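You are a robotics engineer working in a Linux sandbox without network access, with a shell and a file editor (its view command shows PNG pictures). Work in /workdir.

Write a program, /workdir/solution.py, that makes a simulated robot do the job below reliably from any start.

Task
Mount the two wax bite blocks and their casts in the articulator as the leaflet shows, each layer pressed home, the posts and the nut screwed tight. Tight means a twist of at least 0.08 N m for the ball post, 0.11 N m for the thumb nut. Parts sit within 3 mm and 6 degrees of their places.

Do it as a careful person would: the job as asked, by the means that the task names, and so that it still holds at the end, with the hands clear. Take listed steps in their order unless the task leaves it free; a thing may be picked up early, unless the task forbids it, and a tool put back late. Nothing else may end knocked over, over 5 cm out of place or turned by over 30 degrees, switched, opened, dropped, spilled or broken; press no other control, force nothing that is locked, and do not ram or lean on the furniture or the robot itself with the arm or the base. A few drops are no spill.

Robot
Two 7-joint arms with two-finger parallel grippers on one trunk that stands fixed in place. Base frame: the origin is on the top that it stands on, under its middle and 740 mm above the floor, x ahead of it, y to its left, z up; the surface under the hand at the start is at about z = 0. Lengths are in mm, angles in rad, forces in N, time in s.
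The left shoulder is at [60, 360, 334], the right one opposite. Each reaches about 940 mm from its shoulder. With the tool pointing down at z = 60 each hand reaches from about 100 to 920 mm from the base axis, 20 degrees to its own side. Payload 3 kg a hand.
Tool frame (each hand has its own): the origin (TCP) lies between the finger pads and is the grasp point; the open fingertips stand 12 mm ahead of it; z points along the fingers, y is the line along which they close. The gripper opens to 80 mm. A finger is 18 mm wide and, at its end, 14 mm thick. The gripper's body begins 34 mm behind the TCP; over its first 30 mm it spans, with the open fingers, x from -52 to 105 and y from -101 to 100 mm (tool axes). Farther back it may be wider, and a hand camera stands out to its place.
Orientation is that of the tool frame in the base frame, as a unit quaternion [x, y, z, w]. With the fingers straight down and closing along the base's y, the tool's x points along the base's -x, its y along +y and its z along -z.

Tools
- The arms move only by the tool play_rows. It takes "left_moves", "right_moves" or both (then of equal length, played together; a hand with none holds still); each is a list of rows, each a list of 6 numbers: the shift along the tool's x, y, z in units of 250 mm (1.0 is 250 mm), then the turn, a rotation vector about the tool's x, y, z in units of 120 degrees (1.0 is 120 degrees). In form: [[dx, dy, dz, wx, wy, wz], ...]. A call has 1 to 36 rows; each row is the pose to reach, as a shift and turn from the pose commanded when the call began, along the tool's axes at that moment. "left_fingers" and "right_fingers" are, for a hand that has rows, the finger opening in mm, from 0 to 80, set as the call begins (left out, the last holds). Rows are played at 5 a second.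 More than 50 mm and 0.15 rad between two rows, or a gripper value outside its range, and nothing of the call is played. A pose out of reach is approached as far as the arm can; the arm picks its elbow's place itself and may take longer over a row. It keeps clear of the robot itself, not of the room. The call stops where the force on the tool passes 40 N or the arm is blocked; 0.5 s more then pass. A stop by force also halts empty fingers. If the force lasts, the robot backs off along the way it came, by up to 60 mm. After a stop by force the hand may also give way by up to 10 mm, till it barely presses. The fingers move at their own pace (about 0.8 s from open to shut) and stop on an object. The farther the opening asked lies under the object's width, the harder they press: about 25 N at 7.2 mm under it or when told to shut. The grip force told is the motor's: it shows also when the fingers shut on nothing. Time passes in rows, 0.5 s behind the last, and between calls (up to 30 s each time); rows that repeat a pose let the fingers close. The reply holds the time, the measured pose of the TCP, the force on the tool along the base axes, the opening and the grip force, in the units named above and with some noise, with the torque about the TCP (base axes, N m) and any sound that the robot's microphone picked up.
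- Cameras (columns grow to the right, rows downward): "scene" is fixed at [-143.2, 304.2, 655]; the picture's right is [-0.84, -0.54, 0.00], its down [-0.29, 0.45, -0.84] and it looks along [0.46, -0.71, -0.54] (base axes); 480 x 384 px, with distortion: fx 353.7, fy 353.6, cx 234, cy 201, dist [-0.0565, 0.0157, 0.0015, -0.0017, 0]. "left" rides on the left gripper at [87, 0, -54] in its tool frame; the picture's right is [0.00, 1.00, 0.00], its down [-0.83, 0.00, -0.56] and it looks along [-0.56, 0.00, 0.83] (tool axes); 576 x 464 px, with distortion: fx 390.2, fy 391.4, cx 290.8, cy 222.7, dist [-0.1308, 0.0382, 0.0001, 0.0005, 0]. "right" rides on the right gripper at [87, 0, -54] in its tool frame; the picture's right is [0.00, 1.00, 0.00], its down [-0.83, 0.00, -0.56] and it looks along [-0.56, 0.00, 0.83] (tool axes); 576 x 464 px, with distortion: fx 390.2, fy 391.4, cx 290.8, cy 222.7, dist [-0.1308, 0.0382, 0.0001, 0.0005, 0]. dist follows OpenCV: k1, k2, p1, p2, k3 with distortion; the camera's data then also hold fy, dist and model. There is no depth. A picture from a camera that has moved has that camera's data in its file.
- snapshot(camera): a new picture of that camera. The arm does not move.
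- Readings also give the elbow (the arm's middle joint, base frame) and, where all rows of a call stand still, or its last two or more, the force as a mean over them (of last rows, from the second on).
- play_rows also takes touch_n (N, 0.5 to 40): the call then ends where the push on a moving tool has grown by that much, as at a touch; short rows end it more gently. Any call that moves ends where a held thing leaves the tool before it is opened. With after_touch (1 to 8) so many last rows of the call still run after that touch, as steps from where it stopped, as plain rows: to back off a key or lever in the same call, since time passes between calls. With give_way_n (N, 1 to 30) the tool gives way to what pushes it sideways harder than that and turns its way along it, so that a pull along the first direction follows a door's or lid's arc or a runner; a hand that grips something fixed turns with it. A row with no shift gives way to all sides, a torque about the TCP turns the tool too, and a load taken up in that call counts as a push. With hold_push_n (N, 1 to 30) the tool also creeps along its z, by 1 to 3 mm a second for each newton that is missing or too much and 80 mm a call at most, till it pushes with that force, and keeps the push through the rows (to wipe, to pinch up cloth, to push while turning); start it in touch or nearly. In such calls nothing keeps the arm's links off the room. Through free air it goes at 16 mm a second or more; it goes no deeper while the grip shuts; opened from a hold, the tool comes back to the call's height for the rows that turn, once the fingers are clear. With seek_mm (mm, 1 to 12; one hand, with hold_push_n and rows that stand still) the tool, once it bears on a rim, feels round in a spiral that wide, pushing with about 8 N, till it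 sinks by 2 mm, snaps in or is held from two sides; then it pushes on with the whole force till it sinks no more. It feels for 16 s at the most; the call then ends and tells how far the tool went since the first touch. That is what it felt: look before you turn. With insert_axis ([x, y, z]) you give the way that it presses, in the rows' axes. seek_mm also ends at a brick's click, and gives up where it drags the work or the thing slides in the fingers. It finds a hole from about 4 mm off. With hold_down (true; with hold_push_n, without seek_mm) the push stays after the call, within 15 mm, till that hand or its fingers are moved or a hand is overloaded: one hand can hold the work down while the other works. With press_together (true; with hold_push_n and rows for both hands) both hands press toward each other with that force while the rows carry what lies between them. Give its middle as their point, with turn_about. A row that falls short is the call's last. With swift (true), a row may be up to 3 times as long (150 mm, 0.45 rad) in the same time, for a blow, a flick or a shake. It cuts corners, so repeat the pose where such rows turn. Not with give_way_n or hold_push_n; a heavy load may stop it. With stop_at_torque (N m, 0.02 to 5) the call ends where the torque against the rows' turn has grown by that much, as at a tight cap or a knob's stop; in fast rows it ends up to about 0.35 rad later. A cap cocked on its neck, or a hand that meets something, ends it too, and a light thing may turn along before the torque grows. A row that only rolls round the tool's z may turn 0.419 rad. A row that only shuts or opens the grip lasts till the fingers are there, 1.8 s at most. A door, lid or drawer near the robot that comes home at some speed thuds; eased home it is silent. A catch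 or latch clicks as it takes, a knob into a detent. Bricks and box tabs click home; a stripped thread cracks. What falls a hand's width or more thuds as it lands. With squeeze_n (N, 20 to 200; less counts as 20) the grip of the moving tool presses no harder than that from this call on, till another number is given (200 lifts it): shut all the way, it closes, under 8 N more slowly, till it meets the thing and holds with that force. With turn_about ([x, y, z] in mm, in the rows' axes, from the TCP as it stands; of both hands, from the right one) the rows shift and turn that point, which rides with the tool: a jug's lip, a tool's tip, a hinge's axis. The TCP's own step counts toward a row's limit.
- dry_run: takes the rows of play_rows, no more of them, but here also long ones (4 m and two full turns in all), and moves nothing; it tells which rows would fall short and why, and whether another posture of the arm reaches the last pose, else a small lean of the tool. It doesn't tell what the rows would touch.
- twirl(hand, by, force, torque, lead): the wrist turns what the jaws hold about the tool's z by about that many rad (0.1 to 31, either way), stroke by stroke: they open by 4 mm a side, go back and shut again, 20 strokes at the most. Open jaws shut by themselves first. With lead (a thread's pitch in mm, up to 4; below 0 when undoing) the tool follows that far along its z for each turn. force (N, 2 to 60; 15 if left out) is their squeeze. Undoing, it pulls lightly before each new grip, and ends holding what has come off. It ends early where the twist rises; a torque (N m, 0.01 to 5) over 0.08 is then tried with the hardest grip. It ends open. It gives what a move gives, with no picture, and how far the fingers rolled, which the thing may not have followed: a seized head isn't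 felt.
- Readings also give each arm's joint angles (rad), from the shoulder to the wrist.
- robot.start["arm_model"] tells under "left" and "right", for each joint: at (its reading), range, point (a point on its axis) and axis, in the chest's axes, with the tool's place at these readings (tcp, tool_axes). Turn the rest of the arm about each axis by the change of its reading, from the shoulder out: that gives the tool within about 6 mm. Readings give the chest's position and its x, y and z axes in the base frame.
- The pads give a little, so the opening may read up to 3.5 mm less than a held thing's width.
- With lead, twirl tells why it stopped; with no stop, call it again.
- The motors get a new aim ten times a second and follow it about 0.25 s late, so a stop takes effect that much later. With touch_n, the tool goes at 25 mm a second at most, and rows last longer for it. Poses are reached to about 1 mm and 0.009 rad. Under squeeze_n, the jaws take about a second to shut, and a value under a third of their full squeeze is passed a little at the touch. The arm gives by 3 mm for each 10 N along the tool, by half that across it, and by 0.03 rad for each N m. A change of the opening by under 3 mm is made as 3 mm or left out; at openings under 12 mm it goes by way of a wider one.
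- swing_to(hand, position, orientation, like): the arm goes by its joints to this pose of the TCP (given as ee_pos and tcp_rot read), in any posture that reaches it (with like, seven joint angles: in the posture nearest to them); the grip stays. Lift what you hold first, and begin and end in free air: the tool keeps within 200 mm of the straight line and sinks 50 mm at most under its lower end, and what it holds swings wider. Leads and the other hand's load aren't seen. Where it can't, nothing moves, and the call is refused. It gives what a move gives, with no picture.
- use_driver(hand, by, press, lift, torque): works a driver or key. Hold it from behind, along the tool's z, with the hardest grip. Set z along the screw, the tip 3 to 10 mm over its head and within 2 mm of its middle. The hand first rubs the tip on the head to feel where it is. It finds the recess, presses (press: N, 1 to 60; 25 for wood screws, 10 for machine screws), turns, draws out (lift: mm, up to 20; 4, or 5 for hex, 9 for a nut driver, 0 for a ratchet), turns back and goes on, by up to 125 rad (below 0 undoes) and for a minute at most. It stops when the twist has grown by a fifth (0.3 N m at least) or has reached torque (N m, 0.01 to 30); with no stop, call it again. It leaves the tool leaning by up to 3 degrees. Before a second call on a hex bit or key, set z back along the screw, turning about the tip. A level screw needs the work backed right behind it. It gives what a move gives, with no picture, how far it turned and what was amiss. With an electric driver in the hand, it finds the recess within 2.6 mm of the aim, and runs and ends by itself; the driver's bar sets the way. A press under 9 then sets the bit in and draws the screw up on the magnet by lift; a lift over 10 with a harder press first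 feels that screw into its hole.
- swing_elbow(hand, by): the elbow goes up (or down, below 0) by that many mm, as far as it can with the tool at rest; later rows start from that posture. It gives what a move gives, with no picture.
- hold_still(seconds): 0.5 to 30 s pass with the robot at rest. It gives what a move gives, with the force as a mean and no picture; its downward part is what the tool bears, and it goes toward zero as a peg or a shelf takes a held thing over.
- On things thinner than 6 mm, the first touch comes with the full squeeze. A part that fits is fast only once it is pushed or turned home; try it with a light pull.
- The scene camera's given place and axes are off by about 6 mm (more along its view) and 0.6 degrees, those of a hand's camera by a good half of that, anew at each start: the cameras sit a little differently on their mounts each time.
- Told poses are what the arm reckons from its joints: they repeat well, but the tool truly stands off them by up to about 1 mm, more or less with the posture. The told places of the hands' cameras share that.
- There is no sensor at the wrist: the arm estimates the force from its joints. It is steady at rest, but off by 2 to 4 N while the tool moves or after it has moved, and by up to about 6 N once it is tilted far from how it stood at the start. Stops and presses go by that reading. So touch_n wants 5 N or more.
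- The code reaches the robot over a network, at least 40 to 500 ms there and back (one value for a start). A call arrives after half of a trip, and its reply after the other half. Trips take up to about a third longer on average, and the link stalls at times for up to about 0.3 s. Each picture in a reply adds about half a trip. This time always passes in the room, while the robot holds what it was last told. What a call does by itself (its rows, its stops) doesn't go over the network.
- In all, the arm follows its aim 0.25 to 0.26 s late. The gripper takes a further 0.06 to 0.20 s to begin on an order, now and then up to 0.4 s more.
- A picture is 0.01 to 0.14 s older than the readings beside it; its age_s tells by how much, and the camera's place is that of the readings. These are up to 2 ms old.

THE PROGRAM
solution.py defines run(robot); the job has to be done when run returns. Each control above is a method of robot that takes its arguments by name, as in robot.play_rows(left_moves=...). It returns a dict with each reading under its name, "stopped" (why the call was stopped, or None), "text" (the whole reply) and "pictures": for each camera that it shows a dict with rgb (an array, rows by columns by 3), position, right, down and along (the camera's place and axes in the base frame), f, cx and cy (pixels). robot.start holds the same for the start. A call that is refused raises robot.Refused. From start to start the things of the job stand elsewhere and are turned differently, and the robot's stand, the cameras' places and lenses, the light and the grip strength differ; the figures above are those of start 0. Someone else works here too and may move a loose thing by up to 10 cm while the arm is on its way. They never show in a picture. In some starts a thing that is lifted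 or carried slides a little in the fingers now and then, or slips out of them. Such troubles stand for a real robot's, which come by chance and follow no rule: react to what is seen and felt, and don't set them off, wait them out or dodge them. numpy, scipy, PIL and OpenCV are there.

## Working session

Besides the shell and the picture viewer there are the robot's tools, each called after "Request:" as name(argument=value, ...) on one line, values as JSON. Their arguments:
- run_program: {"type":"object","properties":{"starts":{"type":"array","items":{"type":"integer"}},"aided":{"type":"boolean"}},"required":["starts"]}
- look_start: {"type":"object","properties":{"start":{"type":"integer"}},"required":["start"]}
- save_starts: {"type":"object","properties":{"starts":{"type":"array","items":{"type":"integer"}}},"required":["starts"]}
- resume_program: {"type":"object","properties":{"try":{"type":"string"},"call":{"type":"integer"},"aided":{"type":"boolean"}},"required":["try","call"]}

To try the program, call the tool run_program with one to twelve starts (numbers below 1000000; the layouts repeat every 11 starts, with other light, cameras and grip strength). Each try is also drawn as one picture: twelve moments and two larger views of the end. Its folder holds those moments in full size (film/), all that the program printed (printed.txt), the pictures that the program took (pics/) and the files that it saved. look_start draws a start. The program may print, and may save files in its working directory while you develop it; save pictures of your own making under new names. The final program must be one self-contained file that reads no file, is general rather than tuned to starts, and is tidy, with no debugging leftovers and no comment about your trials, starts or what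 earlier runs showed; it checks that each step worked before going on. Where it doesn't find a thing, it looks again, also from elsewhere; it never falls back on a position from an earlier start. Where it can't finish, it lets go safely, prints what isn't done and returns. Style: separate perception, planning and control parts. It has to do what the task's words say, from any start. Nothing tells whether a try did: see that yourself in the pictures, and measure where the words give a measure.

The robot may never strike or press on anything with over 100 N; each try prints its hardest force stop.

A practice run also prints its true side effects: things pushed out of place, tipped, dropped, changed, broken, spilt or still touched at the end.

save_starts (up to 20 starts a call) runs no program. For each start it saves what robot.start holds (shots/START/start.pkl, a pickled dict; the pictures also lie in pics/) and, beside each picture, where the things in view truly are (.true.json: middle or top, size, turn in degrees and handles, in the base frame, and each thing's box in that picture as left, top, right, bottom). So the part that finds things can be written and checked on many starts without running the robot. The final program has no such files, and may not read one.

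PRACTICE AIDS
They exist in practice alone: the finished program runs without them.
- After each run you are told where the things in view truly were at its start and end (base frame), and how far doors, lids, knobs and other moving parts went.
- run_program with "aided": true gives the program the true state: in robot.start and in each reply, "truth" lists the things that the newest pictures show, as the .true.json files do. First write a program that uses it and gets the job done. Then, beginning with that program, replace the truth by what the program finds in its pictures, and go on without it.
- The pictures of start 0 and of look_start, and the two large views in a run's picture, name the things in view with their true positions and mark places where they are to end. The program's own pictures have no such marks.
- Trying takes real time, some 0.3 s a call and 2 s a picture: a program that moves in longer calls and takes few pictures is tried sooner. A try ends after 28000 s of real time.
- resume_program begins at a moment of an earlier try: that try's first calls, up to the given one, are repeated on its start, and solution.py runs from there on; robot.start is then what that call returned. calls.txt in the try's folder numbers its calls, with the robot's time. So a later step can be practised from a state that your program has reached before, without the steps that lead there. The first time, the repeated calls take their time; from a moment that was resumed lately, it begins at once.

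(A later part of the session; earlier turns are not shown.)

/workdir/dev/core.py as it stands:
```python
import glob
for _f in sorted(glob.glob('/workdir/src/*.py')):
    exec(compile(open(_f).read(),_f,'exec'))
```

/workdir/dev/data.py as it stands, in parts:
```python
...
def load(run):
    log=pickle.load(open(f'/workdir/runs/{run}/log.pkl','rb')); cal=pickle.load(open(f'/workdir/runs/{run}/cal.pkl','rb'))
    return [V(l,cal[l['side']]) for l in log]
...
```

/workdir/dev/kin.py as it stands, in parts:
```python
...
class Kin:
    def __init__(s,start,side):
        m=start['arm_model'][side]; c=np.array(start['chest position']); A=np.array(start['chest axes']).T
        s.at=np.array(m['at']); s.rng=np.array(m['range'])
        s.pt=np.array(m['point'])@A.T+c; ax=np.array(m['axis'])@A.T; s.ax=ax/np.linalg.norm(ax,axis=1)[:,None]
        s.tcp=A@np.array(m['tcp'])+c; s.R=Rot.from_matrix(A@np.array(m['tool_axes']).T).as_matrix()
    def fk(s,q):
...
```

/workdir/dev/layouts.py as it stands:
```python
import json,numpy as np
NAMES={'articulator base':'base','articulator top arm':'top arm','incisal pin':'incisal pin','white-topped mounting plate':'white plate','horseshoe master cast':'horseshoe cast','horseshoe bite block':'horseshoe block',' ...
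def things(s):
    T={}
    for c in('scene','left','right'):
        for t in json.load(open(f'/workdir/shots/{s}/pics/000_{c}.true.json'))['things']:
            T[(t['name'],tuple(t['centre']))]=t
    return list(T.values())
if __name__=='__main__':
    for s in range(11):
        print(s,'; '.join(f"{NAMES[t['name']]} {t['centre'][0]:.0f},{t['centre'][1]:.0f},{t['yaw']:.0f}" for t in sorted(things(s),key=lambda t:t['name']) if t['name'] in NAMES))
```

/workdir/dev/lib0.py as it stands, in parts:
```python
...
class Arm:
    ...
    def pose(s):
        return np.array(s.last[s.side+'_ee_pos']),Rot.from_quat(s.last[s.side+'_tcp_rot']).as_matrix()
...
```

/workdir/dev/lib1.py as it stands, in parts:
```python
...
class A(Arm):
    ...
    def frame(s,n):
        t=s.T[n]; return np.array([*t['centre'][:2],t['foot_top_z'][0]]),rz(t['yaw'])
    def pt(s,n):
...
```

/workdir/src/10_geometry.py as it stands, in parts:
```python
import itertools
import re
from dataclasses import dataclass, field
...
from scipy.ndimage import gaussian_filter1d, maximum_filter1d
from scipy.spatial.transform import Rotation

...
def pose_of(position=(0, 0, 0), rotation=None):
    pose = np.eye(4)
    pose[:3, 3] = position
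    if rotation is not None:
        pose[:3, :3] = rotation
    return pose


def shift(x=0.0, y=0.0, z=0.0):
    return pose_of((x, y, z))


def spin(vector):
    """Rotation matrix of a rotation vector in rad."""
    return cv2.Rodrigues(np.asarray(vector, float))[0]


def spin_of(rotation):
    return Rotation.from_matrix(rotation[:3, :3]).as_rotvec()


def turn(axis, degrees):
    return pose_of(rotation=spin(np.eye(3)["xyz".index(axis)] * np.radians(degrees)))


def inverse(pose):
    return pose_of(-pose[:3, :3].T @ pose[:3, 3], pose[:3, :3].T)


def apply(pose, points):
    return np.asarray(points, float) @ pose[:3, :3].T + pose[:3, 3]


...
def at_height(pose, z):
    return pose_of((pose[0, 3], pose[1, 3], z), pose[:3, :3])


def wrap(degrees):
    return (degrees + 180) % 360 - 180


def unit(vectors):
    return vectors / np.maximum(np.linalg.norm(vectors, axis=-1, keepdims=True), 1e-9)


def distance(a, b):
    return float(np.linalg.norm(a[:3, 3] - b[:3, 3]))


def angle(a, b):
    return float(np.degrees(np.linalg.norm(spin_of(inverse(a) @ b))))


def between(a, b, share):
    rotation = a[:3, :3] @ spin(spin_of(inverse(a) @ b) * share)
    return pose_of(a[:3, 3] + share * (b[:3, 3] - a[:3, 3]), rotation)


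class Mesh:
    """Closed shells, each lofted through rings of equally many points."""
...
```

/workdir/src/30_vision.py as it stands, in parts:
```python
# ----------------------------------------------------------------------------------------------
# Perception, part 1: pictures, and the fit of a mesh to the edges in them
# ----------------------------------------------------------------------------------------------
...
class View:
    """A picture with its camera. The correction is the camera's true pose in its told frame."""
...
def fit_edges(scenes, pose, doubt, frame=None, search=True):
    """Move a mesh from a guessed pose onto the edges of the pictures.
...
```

View /tmp/a.png

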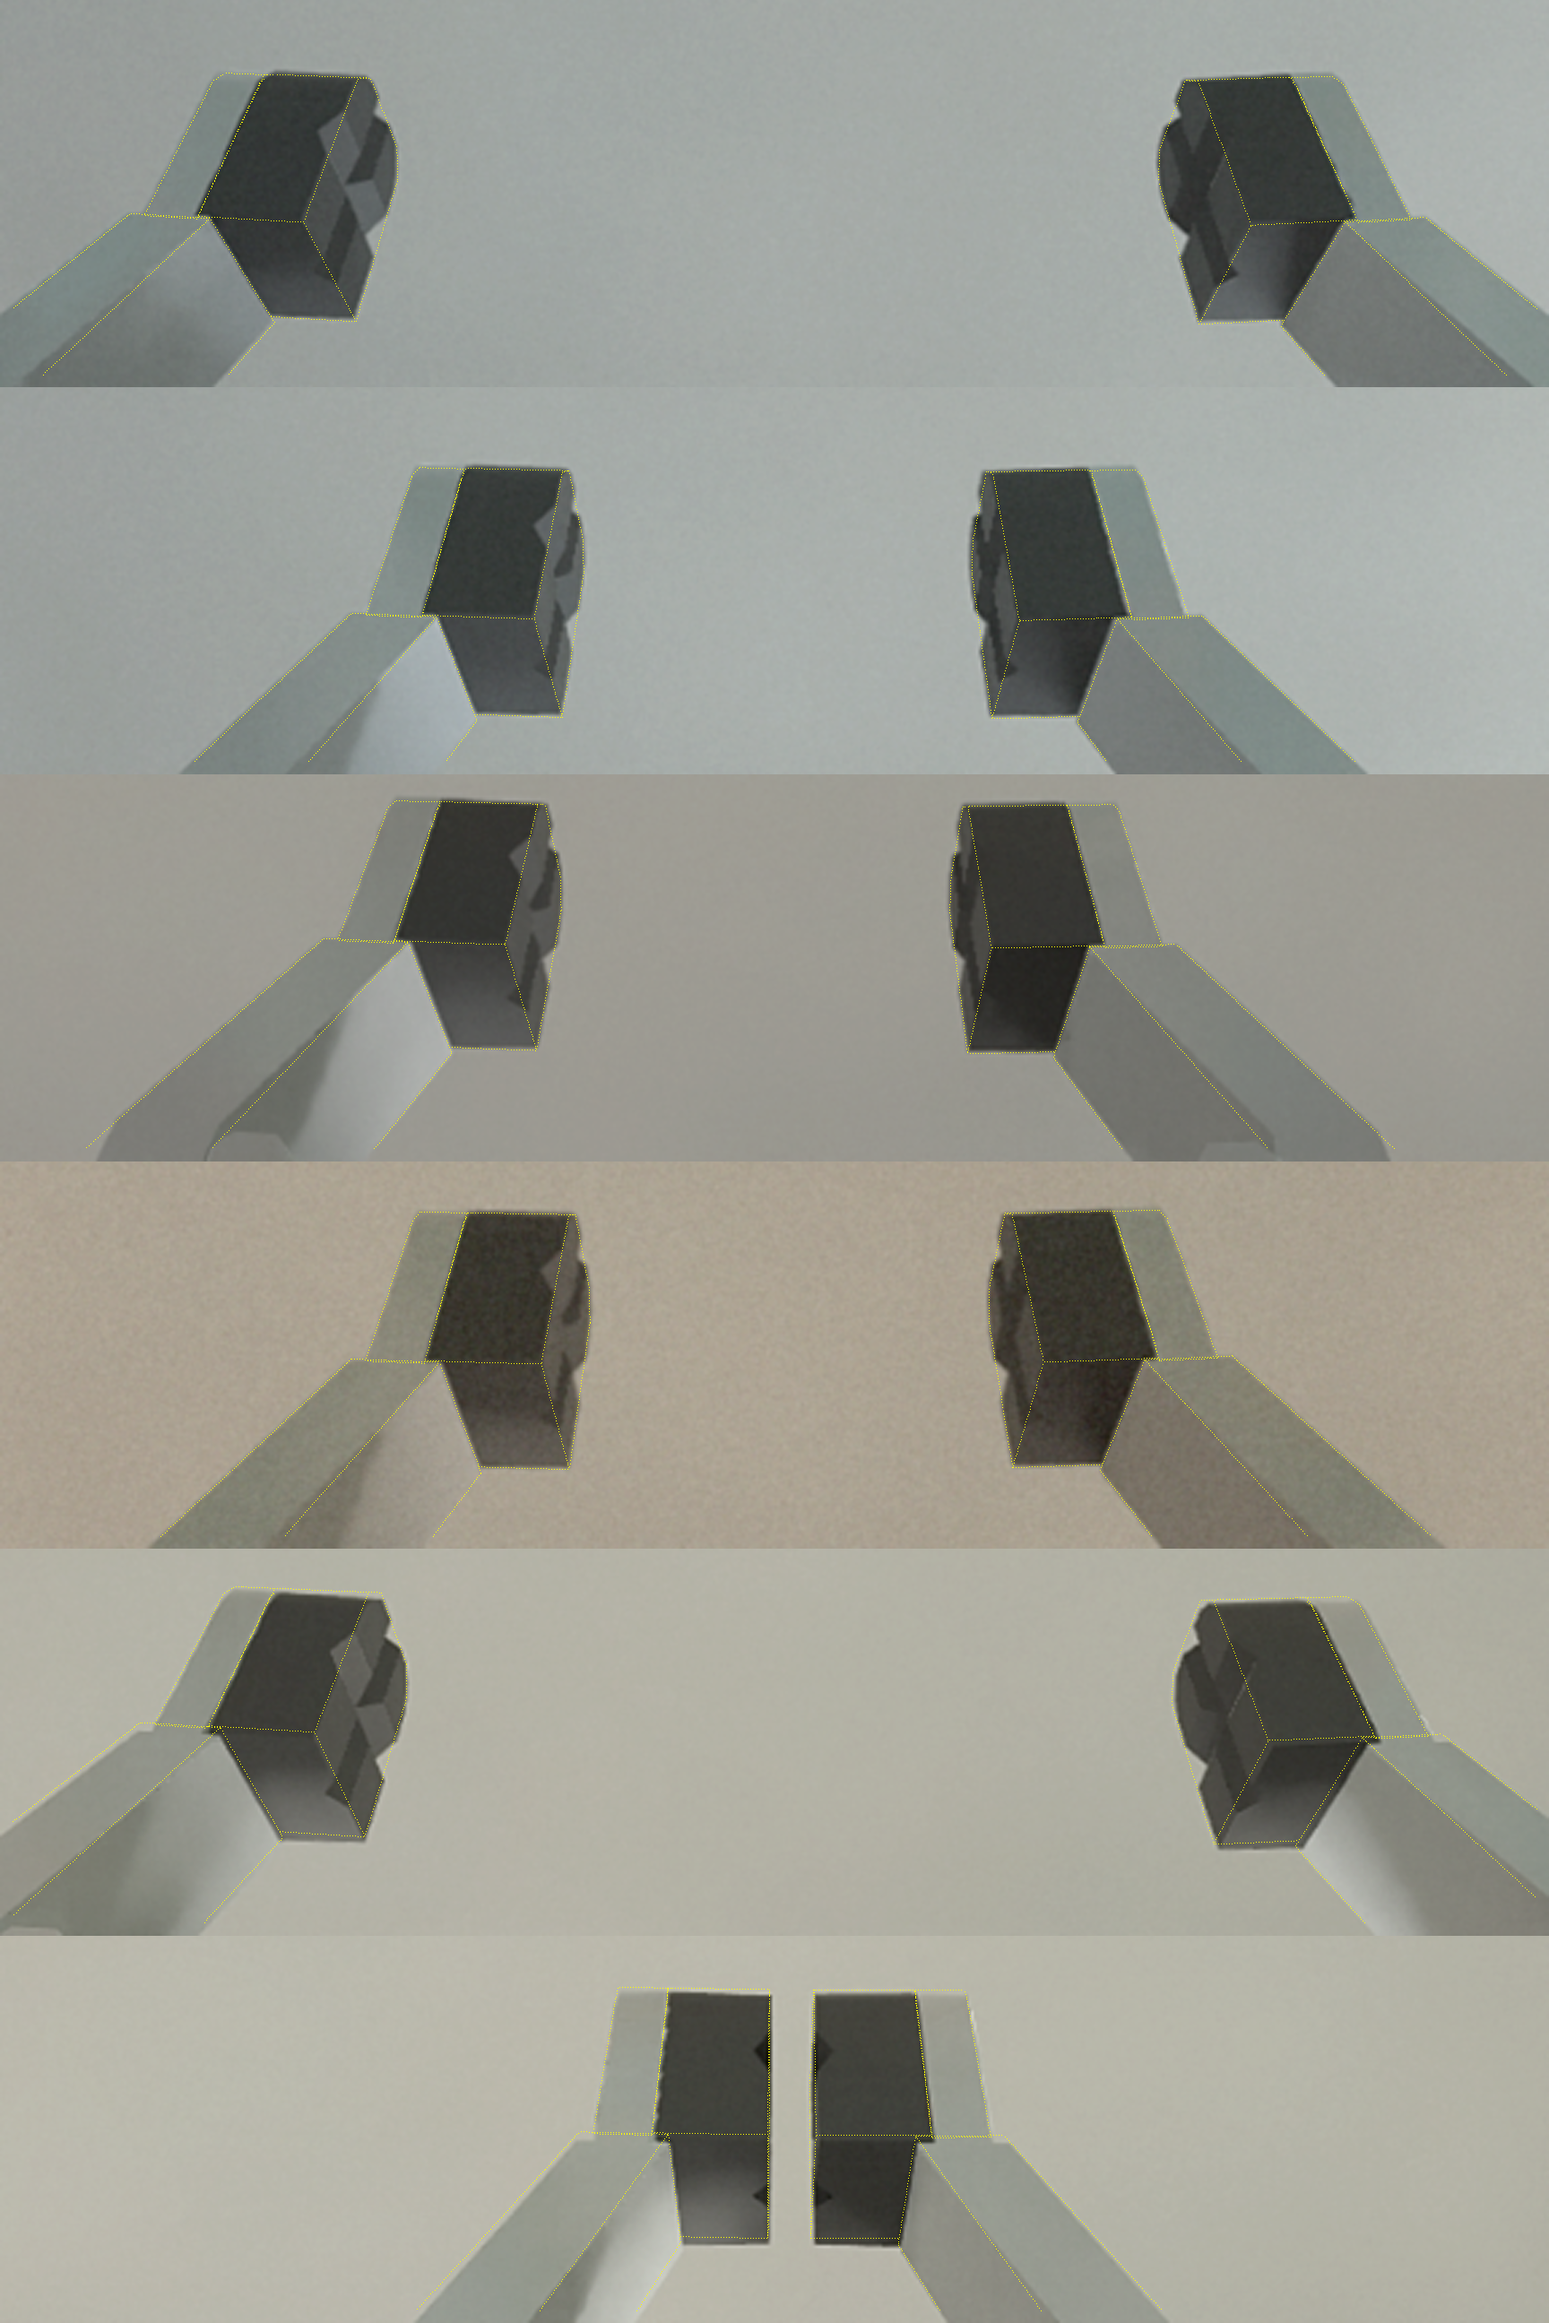

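```bash
cd /workdir && cat >> src/20_models.py <<'E'


# ----------------------------------------------------------------------------------------------
# The hand, in the tool frame
# ----------------------------------------------------------------------------------------------

DOWN = turn("y", 180)
PAD_CENTRE = 3.0
HAND_BOXES = np.array([((-24, -101, -110), (24, 101, -34)), ((-52, -20, -90), (0, 20, -48)),
                       ((0, -20, -110), (75, 20, -62)), ((70, -20, -95), (117, 20, -42)),
                       ((-46, -46, -190), (46, 46, -110)), ((-30, 0, -160), (30, 95, -110))], float)
FINGER_PAD = ((8.7, 0.1, 9.6, -5.6), (8.5, 0.2, 9.6, 9.7), (5.8, 0.2, 10.2, 11.9))
FINGER_BACK = ((8.8, 9.6, 14.4, -5.8), (8.7, 9.5, 14.3, 8.5), (7.3, 9.8, 14.5, 10.8))
FINGER_SHANK = ((10, 23, 33, -34), (9.2, 8.2, 15.5, -5.9))


def finger_mesh(opening, pieces=(FINGER_PAD, FINGER_BACK, FINGER_SHANK)):
    return Mesh(*[[[(x, side * (opening / 2 + y), z) for x, y in ((w, inner), (w, outer), (-w, outer), (-w, inner))]
                   for w, inner, outer, z in piece] for piece in pieces for side in (1, -1)])


def finger_boxes(opening):
    one = np.array([((-9, 0, -6), (9, 14.5, 12)), ((-10, 8, -20), (10, 24, -6)), ((-10, 16, -34), (10, 33, -20))])
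    one = one + (0, opening / 2, 0)
    return np.vstack([one, np.sort(one * (1, -1, 1), axis=1)])
E
cat > src/40_planning.py <<'E'


# ----------------------------------------------------------------------------------------------
# Planning: postures, clearance, routes and the choice of a grip
# ----------------------------------------------------------------------------------------------

class Chain:
    """Kinematics of one arm. The methods work on many postures at once."""

    SWIVELS = (0.0, 0.5, -0.5, 1.0, -1.0)

    def __init__(self, start, side):
        model = start["arm_model"][side]
        chest = pose_of(start["chest position"], np.array(start["chest axes"]).T)
        self.rest, self.limits = np.array(model["at"]), np.array(model["range"])
        self.points, self.axes = apply(chest, model["point"]), unit(np.array(model["axis"]) @ chest[:3, :3].T)
        self.tool = chest @ pose_of(model["tcp"], Rotation.from_matrix(np.array(model["tool_axes"]).T).as_matrix())
        self.shoulder = self.points[1]
        ahead = self.forward([0, 0, 0, 2, 0, 1.1, 0])[0][0, :3, 3] - self.shoulder
        self.facing = np.arctan2(ahead[1], ahead[0])

    def forward(self, joints):
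        """Tool poses, and a point on and the direction of each joint's axis."""
        change = np.atleast_2d(joints) - self.rest
        frame, points, axes = np.tile(np.eye(4), (len(change), 1, 1)), [], []
        for point, axis, angles in zip(self.points, self.axes, change.T):
            points.append(frame[:, :3, :3] @ point + frame[:, :3, 3])
            axes.append(frame[:, :3, :3] @ axis)
            link = np.tile(np.eye(4), (len(change), 1, 1))
            link[:, :3, :3] = Rotation.from_rotvec(np.outer(angles, axis)).as_matrix()
            link[:, :3, 3] = point - link[:, :3, :3] @ point
            frame = frame @ link
        return frame @ self.tool, np.stack(points, 1), np.stack(axes, 1)

    def solve(self, tools, joints):
        """Postures near the given ones, with the third joint kept, and the strain of each (infinite if unsolved)."""
        tools, joints = np.reshape(tools, (-1, 4, 4)), np.array(joints, float, ndmin=2)
        low, high = self.limits[:, 0] + 0.02, self.limits[:, 1] - 0.02
        for _ in range(22):
            reached, points, axes = self.forward(joints)
            twist = Rotation.from_matrix(tools[:, :3, :3] @ reached[:, :3, :3].transpose(0, 2, 1)).as_rotvec()
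            error = np.c_[(tools - reached)[:, :3, 3] / 300, twist]
            if np.abs(error).max() < 1e-4:
                break
            slopes = np.dstack([np.cross(axes, reached[:, None, :3, 3] - points) / 300, axes])
            slopes[:, 2] = 0
            normal = slopes.transpose(0, 2, 1) @ slopes + 1e-3 * np.eye(6)
            step = (slopes @ np.linalg.solve(normal, error[..., None]))[..., 0]
            joints = np.clip(joints + step / np.maximum(1, 2.5 * np.abs(step).max(1, keepdims=True)), low, high)
        return joints, np.where(np.abs(error).max(1) < 1e-3, self.strain(joints), np.inf)

    def strain(self, joints):
        """Cost of being near a joint's limit, near full stretch or twisted."""
        slack = np.minimum(joints - self.limits[:, 0], self.limits[:, 1] - joints)
        slack[:, 3] = np.minimum(slack[:, 3], (joints[:, 3] - 0.5) / 2)
        cramp = np.maximum(0, 1 - slack / (0.3, 0.3, 0.3, 0.2, 0.3, 0.3, 0.4))
        return 3 * (cramp ** 2).sum(1) + np.abs(joints[:, 2]) + 0.2 * np.abs(joints[:, 4])

    def postures(self, *stages):
        """For each tool pose of the first stage, the easiest posture from which the later stages are in reach."""
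        stages = [np.repeat(np.reshape(stage, (-1, 4, 4)), len(self.SWIVELS), 0) for stage in stages]
        tools = stages[0]
        wrists = tools[:, :3, 3] - 200 * tools[:, :3, 2] - self.shoulder
        joints = np.tile([0, 0, 0, 2.2, 0, 0.95, 0], (len(tools), 1))
        joints[:, 2] = np.tile(self.SWIVELS, len(tools) // len(self.SWIVELS))
        joints[:, 0] = np.arctan2(wrists[:, 1], wrists[:, 0]) - self.facing - joints[:, 2]
        guess, _, axes = self.forward(joints)
        roll = np.arctan2((np.cross(guess[:, :3, 1], tools[:, :3, 1]) * axes[:, 6]).sum(1),
                          (guess[:, :3, 1] * tools[:, :3, 1]).sum(1))
        middle = self.limits[6].mean()
        joints[:, 6] = middle + np.radians(wrap(np.degrees(roll - middle)))
        joints, strain = self.solve(tools, joints)
        later = joints.copy()
        for stage in stages[1:]:
            fit = np.isfinite(strain)
            if fit.any():
                later[fit], more = self.solve(stage[fit], later[fit])
                strain[fit] = np.maximum(strain[fit], more)
        strain = strain.reshape(-1, len(self.SWIVELS))
        best = strain.argmin(1) + np.arange(len(strain)) * len(self.SWIVELS)
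        return joints[best], strain.min(1)

    def column(self):
        """Balls (x, y, z, radius) that fill the arm's pedestal."""
        heights = np.linspace(0, self.shoulder[2], 12)
        return np.c_[np.tile(self.shoulder[:2], (12, 1)), heights, np.where(heights < 60, 75, 60)]

    def links(self, joints):
        """Balls that fill the shoulder and upper arm, and balls that fill the forearm and wrist."""
        tool, (_, shoulder, bend, elbow, _, wrist, hand), axes = (item[0] for item in self.forward(joints))
        upper = np.vstack([np.linspace(shoulder - 60 * axes[1], shoulder + 60 * axes[1], 3), np.linspace(shoulder, bend, 6)])
        lower = np.vstack([np.linspace(elbow, wrist, 7), wrist + 45 * axes[5], wrist - 45 * axes[5],
                           hand - 30 * tool[:3, 2], hand + 30 * tool[:3, 2]])
        return np.c_[upper, np.full(len(upper), 60)], np.c_[lower, np.full(len(lower), 50)]


def box_gap(boxes, pose, balls):
    """Smallest distance between (low, high) boxes in a frame and (x, y, z, radius) balls."""
    local = apply(inverse(pose), balls[:, :3])[:, None]
    beyond = np.maximum(boxes[:, 0] - local, local - boxes[:, 1])
    gaps = np.linalg.norm(np.maximum(beyond, 0), axis=2) + np.minimum(beyond.max(2), 0)
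    return float((gaps - balls[:, 3:]).min(initial=np.inf))


def ball_gap(first, second):
    return float((cdist(first[:, :3], second[:, :3]) - first[:, 3:] - second[:, 3]).min(initial=np.inf))


def lowest(boxes, pose):
    return float((boxes * pose[2, :3]).min(1).sum(1).min() + pose[2, 3])


@functools.cache
def surface_balls(mesh):
    """Small balls spread over the surface of a mesh."""
    shares = np.array([(a, b, 12 - a - b) for a in range(13) for b in range(13 - a)]) / 12
    points = (shares @ mesh.points[mesh.faces]).reshape(-1, 3)
    points = points[np.unique(np.floor(points / 7), axis=0, return_index=True)[1]]
    return np.c_[points, np.full(len(points), 1.5)]


def placed_balls(mesh, pose):
    balls = surface_balls(mesh)
    return np.c_[apply(pose, balls[:, :3]), balls[:, 3]]


class Space:
    """What one arm has to keep clear of. The fingers and the load may touch the things called friends."""

    def __init__(self, chain, things, friends=()):
        self.chain = chain
        self.room = np.vstack(list(things.values()))
        self.bulky = self.room[self.room[:, 3] > 5]
        self.strangers = np.vstack([balls for name, balls in things.items() if name not in friends])
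        self.column = chain.column() + (0, 0, 0, SELF_MARGIN)

    @staticmethod
    def near(balls, pose, reach):
        return balls[np.linalg.norm(balls[:, :3] - pose[:3, 3], axis=1) < reach + balls[:, 3]]

    def hand_gap(self, tool, opening):
        return min(lowest(HAND_BOXES, tool), box_gap(HAND_BOXES, tool, self.column),
                   box_gap(HAND_BOXES, tool, self.near(self.room, tool, 240)),
                   FINGER_BONUS + box_gap(finger_boxes(opening), tool, self.near(self.strangers, tool, 110)))

    def arm_gap(self, joints):
        upper, lower = self.chain.links(joints)
        return min(ball_gap(np.vstack([upper, lower]), self.bulky), ball_gap(lower[-5:], self.column),
                   ball_gap(lower[-5:], self.room), lower[:, 2].min() - 50)

    def load_gap(self, mesh, pose):
        box = np.array([(mesh.points.min(0), mesh.points.max(0))])
        return min(lowest(box, pose), box_gap(box, pose, self.near(self.room, pose, 180)), box_gap(box, pose, self.column))

    def route(self, start, goal, opening, load=None):
        """Postures to swing through from start to goal with as much room as can be had; load is (mesh, pose in the tool)."""

        def gap(joints):
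            tool = self.chain.forward(joints)[0][0]
            return min(self.hand_gap(tool, opening), self.arm_gap(joints),
                       self.load_gap(load[0], tool @ load[1]) if load else np.inf)

        def lifted(joints, height):
            tool = self.chain.forward(joints)[0][0]
            if tool[2, 3] > height - 15:
                return []
            outward = np.r_[unit(tool[:2, 3] - self.chain.shoulder[:2]), 0]
            tools = [shift(*outward * push) @ at_height(tool, height) for push in (0, 30, -30, 60, -60, 120)]
            found, strain = self.chain.solve(tools, np.tile(joints, (len(tools), 1)))
            return list(found[np.isfinite(strain)][:1])

        def leg_gap(first, second):
            steps = int(np.abs(second - first).max() / 0.06) + 3
            return min(gap(joints) + relief for joints in np.linspace(first, second, steps)
                       for relief in [max(0, *(ROOMY - end_gap - 60 * np.abs(joints - end).max() for end, end_gap in ends))])

        ends, best = [(start, gap(start)), (goal, gap(goal))], (-np.inf, None)
        for height in (0, 130, 200, 270, 340, 420):
            way = [start, *lifted(start, height), *lifted(goal, height), goal]
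            least = min(leg_gap(*leg) for leg in itertools.pairwise(way))
            best = max(best, (least, way[1:]), key=lambda item: item[0])
            if least > ROOMY - 6:
                break
        return best[1] if best[0] > 8 else None


SELF_MARGIN = 12
FINGER_BONUS = 4
ROOMY = 30
E
python3 - <<'E'
s=open('/workdir/src/10_geometry.py').read()
s=s.replace("import itertools\n","import functools\nimport itertools\n").replace("from scipy.spatial.transform","from scipy.spatial.distance import cdist\nfrom scipy.spatial.transform")
open('/workdir/src/10_geometry.py','w').write(s)
E
python3 -V; cat > /tmp/p.py <<'E'
import sys,time; sys.path.insert(0,'/workdir/dev')
from core import *
import pickle
np.set_printoptions(precision=2,suppress=True,linewidth=200)
st=pickle.load(open('shots/3/start.pkl','rb'))
R=Chain(st,'right'); L=Chain(st,'left'); print(R.facing,L.facing)
t=time.time()
for z in(15,100,170,250):
  for tilt in(0,10,20,30):
    rs=np.arange(130,340,10); T=[shift(60+r,-360,z)@turn('y',tilt)@DOWN for r in rs]
    q,s=R.postures(T); ok=np.isfinite(s); print(z,tilt,'rmin',rs[ok][0],q[ok][0],s[ok][:6])
print(time.time()-t)
for z in(15,100,170,250):
    rs=np.arange(700,900,10); T=[shift(60+r*.3,360-r*.954,z)@DOWN for r in rs]; q,s=L.postures(T); ok=np.isfinite(s); print(z,rs[ok][-1],q[ok][-1],s[ok][-6:])
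E
python3 /tmp/p.py
```

```text
Python 3.13.15
0.0006471664654801735 0.0002728854593923878
15 0 rmin 230 [ 0.82  0.63 -1.    2.97 -1.23 -0.56  1.1 ] [5.19 4.35 3.89 2.6  1.42 2.18]
15 10 rmin 160 [-0.11  0.32  0.5   3.01  1.69 -0.09 -1.3 ] [3.03 3.01 2.67 2.35 2.04 1.74]
15 20 rmin 170 [-1.52  0.52  1.    3.01 -1.31  0.63  0.84] [3.41 2.88 2.41 2.01 1.69 1.44]
15 30 rmin 140 [-1.51  0.56  1.    3.   -1.15  0.77  0.74] [3.28 2.76 2.3  1.91 1.59 1.15]
100 0 rmin 300 [ 0.81 -0.21 -1.    3.   -0.62  0.31  0.41] [3.18 2.08 1.39 0.84]
100 10 rmin 270 [-0.   -0.18  0.    3.02  0.    0.48  0.  ] [2.38 1.64 1.03 0.56 0.23 0.05]
100 20 rmin 230 [ 0.43 -0.24 -0.5   3.02 -0.2   0.69  0.14] [2.95 1.74 1.11 0.62 0.27 0.06]
100 30 rmin 190 [ 0.85 -0.33 -1.    3.01 -0.39  0.9   0.28] [3.28 1.79 1.15 0.65 0.29 0.08]
170 0 rmin 290 [ 0.76 -0.75 -1.    2.99 -0.88  0.83  0.6 ] [3.02 2.44 1.9  1.25 0.73]
170 10 rmin 250 [ 0.78 -0.84 -1.    3.   -0.79  1.07  0.57] [3.18 2.57 1.9  1.25 0.74 0.36]
170 20 rmin 210 [ 0.79 -0.88 -1.    3.01 -0.7   1.25  0.55] [3.3  2.68 1.88 1.24 0.73 0.36]
170 30 rmin 170 [ 0.79 -0.88 -1.    3.02 -0.61  1.39  0.53] [3.55 2.89 1.96 1.31 0.79 0.39]
250 0 rmin 230 [ 0.99 -1.7  -1.    3.   -1.02  1.77  0.88] [5.72 3.99 2.8  2.09 1.76 1.51]
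250 10 rmin 200 [ 1.03 -1.69 -1.    2.97 -0.88  1.89  0.92] [4.68 3.2  2.2  1.62 1.39 0.98]
250 20 rmin 160 [ 1.01 -1.67 -1.    2.97 -0.73  1.98  0.95] [4.4  3.12 2.19 1.63 1.31 0.87]
250 30 rmin 130 [ 0.95 -1.55 -1.    2.97 -0.6   1.98  0.91] [2.96 2.22 1.78 1.4  0.94 0.56]
0.305248498916626
15 790 [ 1.27  1.31  0.    0.78 -0.    1.06  1.27] [0.   0.   0.   0.   0.   0.29]
100 800 [ 1.27  1.2   0.    0.74 -0.    1.2   1.27] [0.   0.   0.   0.   0.   0.45]
170 800 [1.27 1.11 0.   0.73 0.   1.3  1.27] [0.   0.   0.   0.   0.   0.55]
250 790 [1.27 0.99 0.   0.74 0.   1.41 1.27] [0.   0.   0.   0.   0.   0.47]
```

```bash
cd /workdir && python3 - <<'E'
s=open('src/40_planning.py').read()
s=s.replace("joints[:, 0] = np.arctan2(wrists[:, 1], wrists[:, 0]) - self.facing - joints[:, 2]","joints[:, 0] = (np.arctan2(wrists[:, 1], wrists[:, 0]) - self.facing) * np.sign(self.axes[0, 2]) - joints[:, 2]")
open('src/40_planning.py','w').write(s)
E
cat > src/50_control.py <<'E'


# ----------------------------------------------------------------------------------------------
# Control of one arm
# ----------------------------------------------------------------------------------------------

class Setback(Exception):
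    """A step did not go as planned."""


class Arm:
    def __init__(self, robot, side):
        self.robot, self.side = robot, side
        self.chain = Chain(robot.start, side)
        self.correction = np.eye(4)
        self.sounds = []
        self.note(robot.start)

    def note(self, reply):
        side = self.side
        self.pose = pose_of(reply[f"{side}_ee_pos"], Rotation.from_quat(reply[f"{side}_tcp_rot"]).as_matrix())
        self.joints = np.array(reply[f"{side}_joint angles"])
        self.force, self.torque = np.array(reply[f"{side}_ft_force"]), np.array(reply[f"{side}_torque"])
        self.opening = reply[f"{side}_width"]
        self.stopped, self.text = reply.get("stopped"), reply["text"]
        self.sounds += re.findall(r"snap|click|pop|crack|thud", " ".join(re.findall(r"heard:.*", self.text)))

    def look(self):
        picture = self.robot.snapshot(camera=self.side)["pictures"][self.side]
        return View(picture, self.correction, self.opening)

    def rows(self, targets, pace, spin_pace):
        """Rows that lead through the targets in steps of at most pace mm and spin_pace degrees."""
        poses = [self.pose]
        for target in targets:
            start = poses[-1]
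            count = int(np.ceil(max(distance(start, target) / pace, angle(start, target) / spin_pace, 1e-6)))
            poses += [between(start, target, (index + 1) / count) for index in range(count)]
        steps = [inverse(self.pose) @ pose for pose in poses[1:]]
        return [[*map(float, step[:3, 3] / 250), *map(float, spin_of(step) / np.radians(120))] for step in steps]

    def play(self, rows, fingers=None, **options):
        options[f"{self.side}_moves"] = rows
        if fingers is not None:
            options[f"{self.side}_fingers"] = float(fingers)
        self.note(self.robot.play_rows(**options))

    def can_reach(self, *targets):
        reply = self.robot.dry_run(**{f"{self.side}_moves": self.rows(targets, 1000, 80)})
        return "fall short" not in reply["text"]

    def glide(self, *targets, pace=20.0, spin_pace=7.0, rest=1, **options):
        """Move in straight lines; returns whether the arm ran to the end without a stop."""
        rows = self.rows(targets, pace, spin_pace)
        if len(rows) + rest > 36:
            return self.glide(*targets, pace=pace * 1.15, spin_pace=min(spin_pace * 1.15, 8.4), rest=rest, **options)
        self.play(rows + rows[-1:] * rest, **options)
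        return not self.stopped

    def arrive(self, target, **options):
        """Move through free air and make sure that the tool is there."""
        self.glide(target, rest=2, **options)
        if not self.stopped and (distance(self.pose, target) > 0.3 or angle(self.pose, target) > 0.25):
            self.glide(target, rest=2)
        if self.stopped or distance(self.pose, target) > 2 or angle(self.pose, target) > 1.5:
            raise Setback(f"the {self.side} hand did not get where it should ({self.stopped or 'out of reach'})")

    def set_fingers(self, opening, **options):
        self.play([[0.0] * 6] * 4, opening, **options)

    def swing(self, joints):
        tool = self.chain.forward(joints)[0][0]
        try:
            self.note(self.robot.swing_to(hand=self.side, position=tool[:3, 3].tolist(), like=joints.tolist(),
                                          orientation=Rotation.from_matrix(tool[:3, :3]).as_quat().tolist()))
        except self.robot.Refused as refusal:
            raise Setback(f"the {self.side} arm cannot swing there ({refusal})") from None
        if self.stopped:
            raise Setback(f"the {self.side} arm was stopped on its way ({self.stopped})")
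E
cat > dev/lib2.py <<'E'
import sys,time,pickle; sys.path.insert(0,'/workdir/dev')
from core import *
from layouts import NAMES
np.set_printoptions(precision=1,suppress=True,linewidth=200)
CENTRE={'base':-5,'top arm':-2.5,'horseshoe cast':-1,'keyed cast':-1,'horseshoe block':2,'palate block':2}
def tpose(t):
    n=NAMES[t['name']]; return pose_of([*t['centre'][:2],t['foot_top_z'][0]])@turn('z',t['yaw'])@shift(0,-CENTRE.get(n,0),0)
def xyzr(p): r=np.degrees(spin_of(p)); return np.r_[p[:3,3],r]
KNOWN=('time','left','right','chest')
def extra(t): return ' | '.join(l for l in t.split('\n') if not l.startswith(KNOWN))
class Spy:
    """robot proxy that keeps truth and pictures"""
    def __init__(s,r): s.r=r; s.start=r.start; s.Refused=r.Refused; s.T={}; s.pics=[]; s.take(r.start); s.last=r.start
    def take(s,o):
        posts=[t for t in o.get('truth',[]) if t['name']=='ball post']
        if posts: s.posts=posts
        for t in o.get('truth',[]):
            if t['name'] in NAMES: s.T[NAMES[t['name']]]=t
    def __getattr__(s,n):
        f=getattr(s.r,n)
        def g(**k):
            o=f(**k); s.take(o); s.last=o
            if 'time' in o: s.time=o['time']
            return o
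        return g
class Lab:
    def __init__(s,robot,cal=None):
        s.r=Spy(robot); s.arms={k:Arm(s.r,k) for k in('left','right')}; s.views=[]
        for k,a in s.arms.items():
            if cal: c=cal[k]; a.correction=pose_of(c[:3],spin(np.array(c[3:])/1000))
    def look(s,a,tag=''):
        v=a.look(); s.views.append(dict(pic=s.r.last['pictures'][a.side],cor=a.correction,w=a.opening,tag=tag,truth=s.r.last.get('truth'),side=a.side)); pickle.dump(s.views,open('views.pkl','wb')); return v
    def rep(s,a,tag): print(' ',tag,a.pose[:3,3],'F',a.force,'Tz %.3f'%a.torque[2],'w',a.opening,extra(a.text))
    def pt(s,n): t=s.r.T[n]; print('   TRUE',n,t['centre'],t['yaw'],t['tilt'],t['foot_top_z'])
    def things(s,a,skip=()):
        D={n:placed_balls(MESHES[n],tpose(t)) for n,t in s.r.T.items() if n in MESHES and n!='post'}
        for i,t in enumerate(s.r.posts): D[f'post{i}']=placed_balls(MESHES['post'],tpose(t))
        o=s.arms['left' if a.side=='right' else 'right']
        D['other']=np.vstack([o.chain.column(),*o.chain.links(o.joints)])+(0,0,0,12)
        y,z=np.meshgrid(np.arange(-700,700,20),np.arange(0,270,15)); D['leaflet']=np.c_[542+0.576*z.ravel()+11.5,y.ravel(),z.ravel(),np.full(y.size,10)]
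        D['mast']=np.c_[np.linspace((0,0,0),(-60,0,500),12),np.full(12,70)]
        return {k:v for k,v in D.items() if k not in skip}
    def go(s,a,tool,skip=(),load=None,q=None):
        if q is None:
            q,c=a.chain.postures(tool); q=q[0]; assert np.isfinite(c[0]),'no posture'
        t=time.time(); way=Space(a.chain,s.things(a,skip)).route(a.joints,q,a.opening,load); t=time.time()-t
        assert way is not None,'no route'
        for j in way:
            t0=s.r.time if hasattr(s.r,'__dict__') and 'time' in s.r.__dict__ else 0; j0=a.joints
            a.swing(j); print('  swing dq %.2f in %.1fs; joints off %.3f; tool off %.1f; plan %.1fs'%(np.abs(j-j0).max(),s.r.time-t0,np.abs(a.joints-j).max(),distance(a.pose,a.chain.forward(j)[0][0]),t),extra(a.text)[:200])
    def park(s,a): s.go(a,shift(300,360 if a.side=='left' else -360,620)@DOWN)
def grip(p,yaw,tilt): return shift(*p)@turn('z',yaw)@turn('y',tilt)@DOWN@shift(z=-PAD_CENTRE)
def fingers(v): return (finger_mesh(v.opening),v.tool)
def up(p,z): return shift(z=z)@p
CAL3={'left':[0.97,-2.94,-0.1,1.37,-2.05,-0.84],'right':[3.01,2.02,-0.2,-0.2,-1.77,-2.41]}
def layer(L,a,n,g,w,seat,stack,squeeze=200,push=16,pressat=None):
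    print('=====',n); M=MESHES[n]; P=tpose(L.r.T[n]); B=tpose(L.r.T['base'])
    a.set_fingers(80); L.go(a,up(P@g,65)); v=L.look(a,'pick '+n)
    f=fit_edges([(v,M,[fingers(v)])],at_height(P,0),(2,2,.5,.1,.1,2)); print('  pick fit',round(f.support,2),xyzr(inverse(P)@f.pose)); P=f.pose
    a.glide(up(P@g,35),fingers=w); a.arrive(P@g,pace=10); a.set_fingers(0,squeeze_n=squeeze); a.set_fingers(0,squeeze_n=squeeze); L.rep(a,'grip'); H=inverse(a.pose)@P
    a.glide(up(a.pose,45),pace=10)
    S=B@seat; L.go(a,up(S@inverse(H),45),skip=(n,),load=(M,H)); a.arrive(up(S@inverse(H),16))
    v=L.look(a,'place '+n)
    f=fit_edges([(v,M,[fingers(v)])],v.tool@H,(2,1,1,1.5,2,2),frame=v.tool); print('  held fit',round(f.support,2),f.count,xyzr(inverse(v.tool@H)@f.pose)); held=f.pose; H=inverse(v.tool)@held
    A=Mesh(*MESHES['base'].lofts,*[apply(p,l) for m,p in stack for l in MESHES[m].lofts])
    f=fit_edges([(v,A,[fingers(v),(M,held)])],at_height(B,0),(2,2,.7,.1,.1,1)); print('  base fit',round(f.support,2),f.count,xyzr(inverse(B)@f.pose)); B=f.pose; S=B@seat
    T=S@inverse(H); a.arrive(up(T,9)); F0=a.force; z=9
    for i in range(22):
        dz=2 if a.force[2]-F0[2]<2.5 and i<3 else 1; z-=dz; a.glide(up(a.pose,-dz),rest=2); print('    ',xyzr(inverse(S)@a.pose@H),'F',a.force-F0,extra(a.text))
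        if a.force[2]-F0[2]>push or a.stopped: break
    a.glide(up(a.pose,(a.force[2]-F0[2])/3.3),pace=2); a.set_fingers(w); a.glide(up(a.pose,40),pace=10)
    def check():
        a.set_fingers(80); v=L.look(a,'after '+n); f=fit_edges([(v,M,[fingers(v)])],S,(2,2,2,1.5,1.5,2)); print('  after fit',round(f.support,2),xyzr(inverse(B)@f.pose)); L.pt(n)
    check()
    if pressat:
        p,yaw,tilt,w2=pressat; T=S@grip(p,yaw,tilt); a.glide(up(T,45),fingers=w2); a.arrive(up(T,14)); F0=a.force
        for i in range(25):
            a.glide(up(a.pose,-1.5),rest=2)
            if a.force[2]-F0[2]>2 or extra(a.text): print('     press z',(inverse(T)@a.pose)[:3,3],round(a.pose[2,3]-T[2,3],1),'F',a.force-F0,extra(a.text))
            if a.force[2]-F0[2]>27 or a.stopped: break
        a.glide(up(a.pose,45),pace=10); check()
    stack.append((n,seat)); return B
E
cat > solution.py <<'E'
import sys; sys.path.insert(0,'/workdir/dev')
from lib2 import *
def run(robot):
    L=Lab(robot,CAL3); l,r=L.arms['left'],L.arms['right']; L.r.snapshot(camera='scene')
    L.park(r); stack=[]
    layer(L,l,'white plate',grip((0,0,13),0,0),75,shift(0,0,13),stack,push=20)
    layer(L,l,'horseshoe cast',grip((0,6,14),90,0),80,shift(0,0,33),stack,push=20)
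    layer(L,l,'horseshoe block',grip((21,12,19),90-13,0),26,shift(0,-6,52),stack,push=8,pressat=((0,5,21),90,0,24))
E
```

```text
(no output)
```

Request:
run_program(starts=[3], aided=true)

```text
start 3: the program ran to its end; ended at 216 s after 149 calls; force stops 1, the hardest at 40 N; side effects: none; picture: runs/010_start3/film.png
truly, at the start (base frame, mm): articulator base middle [302.0, -163.0, 12.0], turned -96.0 degrees; articulator top arm middle [475.0, -162.0, 9.0], turned 0.0 degrees; incisal pin middle [346.0, -383.0, 69.0], turned -81.0 degrees; white-topped mounting plate middle [158.0, -108.0, 13.0], turned -81.0 degrees; horseshoe master cast middle [320.0, -16.0, 14.0], turned -98.0 degrees; horseshoe bite block middle [461.0, -2.0, 10.0], turned -78.0 degrees; palate bite block middle [212.0, -298.0, 10.0], turned -100.0 degrees; keyed master cast middle [343.0, -299.0, 13.0], turned -88.0 degrees; blue-topped mounting plate middle [477.0, -305.0, 19.0], turned -71.0 degrees; ball post middle [241.0, -399.0, 64.0], turned 99.0 degrees; ball post middle [295.0, -390.0, 64.0], turned 99.0 degrees; incisal table middle [138.0, 9.0, 7.0], turned 115.0 degrees; thumb nut middle [430.0, 64.0, 8.0], turned 90.0 degrees; post holder middle [295.0, -390.0, 17.0], turned -81.0 degrees; bite leaflet middle [642.0, -160.0, 133.0], turned -90.0 degrees; orange towel middle [251.0, -583.0, 18.0], its own corners [[272.0, -569.0, 3.0], [321.0, -685.0, 12.0], [185.0, -613.0, 6.0], [235.0, -440.0, 3.0]], 34% lying open
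truly, at the end (base frame, mm): articulator base middle [302.0, -161.0, 12.0], turned -96.0 degrees; articulator top arm middle [475.0, -162.0, 9.0], turned 0.0 degrees; incisal pin middle [346.0, -383.0, 69.0], turned -81.0 degrees; white-topped mounting plate middle [307.0, -162.0, 26.0], turned -96.0 degrees; horseshoe master cast middle [393.0, -31.0, 14.0], turned -117.0 degrees; horseshoe bite block middle [302.0, -162.0, 43.0], turned -96.0 degrees; palate bite block middle [212.0, -298.0, 10.0], turned -100.0 degrees; keyed master cast middle [343.0, -299.0, 13.0], turned -88.0 degrees; blue-topped mounting plate middle [477.0, -305.0, 19.0], turned -71.0 degrees; ball post middle [241.0, -399.0, 64.0], turned 99.0 degrees; ball post middle [295.0, -390.0, 64.0], turned 99.0 degrees; incisal table middle [138.0, 9.0, 7.0], turned 115.0 degrees; post holder middle [295.0, -390.0, 17.0], turned -81.0 degrees; blue stone cast middle [244.0, 130.0, 11.0], turned -95.0 degrees; bite leaflet middle [642.0, -160.0, 133.0], turned -90.0 degrees; flask bottom middle [245.0, 255.0, 15.0], turned -86.0 degrees
0.2 -16.    0.4  -0.   -0.1] F [ 0.2 -0.5 -2.6] stops so far: 1, the hardest at 40 N
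  after fit 0.28 [-1.3 -9.5 50.3  4.   1.5  1.6]
   TRUE horseshoe block [302.0, -162.0, 43.0] -96.0 0 [33.0, 54.0]
     press z [ -0.2  -0.6 -12.8] 12.8 F [-0.6  0.  -0.4] stops so far: 1, the hardest at 40 N
     press z [ -0.3  -0.5 -11.3] 11.3 F [-1.   0.2 -0.3] stops so far: 1, the hardest at 40 N
     press z [-0.4 -0.4 -9.8] 9.8 F [-0.6  0.5 -0.3] stops so far: 1, the hardest at 40 N
     press z [-0.3 -0.5 -8.3] 8.3 F [-0.8  0.6 -0.4] stops so far: 1, the hardest at 40 N
     press z [-0.6 -0.4 -6.8] 6.8 F [-1.3  0.3 -0.1] stops so far: 1, the hardest at 40 N
     press z [ 0.2  0.3 -5.4] 5.4 F [-1.6  0.2 -0.2] stops so far: 1, the hardest at 40 N
     press z [ 0.2 -0.  -4.2] 4.2 F [-1.2  0.8 -0.1] stops so far: 1, the hardest at 40 N
     press z [ 0.1 -0.  -2. ] 2.0 F [-1.3  0.8  0.3] stops so far: 1, the hardest at 40 N
     press z [-0.  -0.1 -0.6] 0.6 F [-1.1  0.4  0.2] stops so far: 1, the hardest at 40 N
     press z [-0.2 -0.2  0.8] -0.8 F [-0.5  0.7  0.7] stops so far: 1, the hardest at 40 N
     press z [-0.2 -0.4  2.2] -2.2 F [-1.1  0.6  0.8] stops so far: 1, the hardest at 40 N
     press z [-0.1 -0.3  3.7] -3.7 F [-1.4  1.2  1.3] stops so far: 1, the hardest at 40 N
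     press z [-0.2 -0.3  5.4] -5.4 F [-1.1  1.1  1.2] stops so far: 1, the hardest at 40 N
     press z [-0.3 -0.4  6.5] -6.5 F [-0.6 -0.2  1.5] stops so far: 1, the hardest at 40 N
     press z [-0.3 -0.4  8.1] -8.1 F [-0.9 -0.5  1. ] stops so far: 1, the hardest at 40 N
     press z [-0.5 -0.5  9.6] -9.6 F [-1.1 -0.7  1. ] stops so far: 1, the hardest at 40 N
     press z [-0.6 -0.6  9.7] -9.7 F [-1.9  0.7  5.6] stops so far: 1, the hardest at 40 N
     press z [-0.6 -0.5  9.7] -9.7 F [-1.  -0.3  7. ] stops so far: 1, the hardest at 40 N
     press z [-0.6 -0.5  9.7] -9.7 F [-1.4  0.5  9.2] stops so far: 1, the hardest at 40 N
     press z [-0.6 -0.6  9.7] -9.7 F [-2.3  2.6 13.8] stops so far: 1, the hardest at 40 N
     press z [-0.6 -0.6  9.7] -9.7 F [-2.9  3.7 16.2] stops so far: 1, the hardest at 40 N
     press z [-0.6 -0.6  9.8] -9.8 F [-3.6  5.5 21. ] stops so far: 1, the hardest at 40 N
     press z [-0.6 -0.6  9.8] -9.8 F [-4.2  6.8 23.4] stops so far: 1, the hardest at 40 N
     press z [-0.6 -0.6  9.8] -9.8 F [-5.2  8.7 27.8] stops so far: 1, the hardest at 40 N
  after fit 0.26 [-2.6 -5.5 51.   1.1 -0.4  3. ]
   TRUE horseshoe block [302.0, -162.0, 43.0] -96.0 0 [33.0, 54.0]
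```

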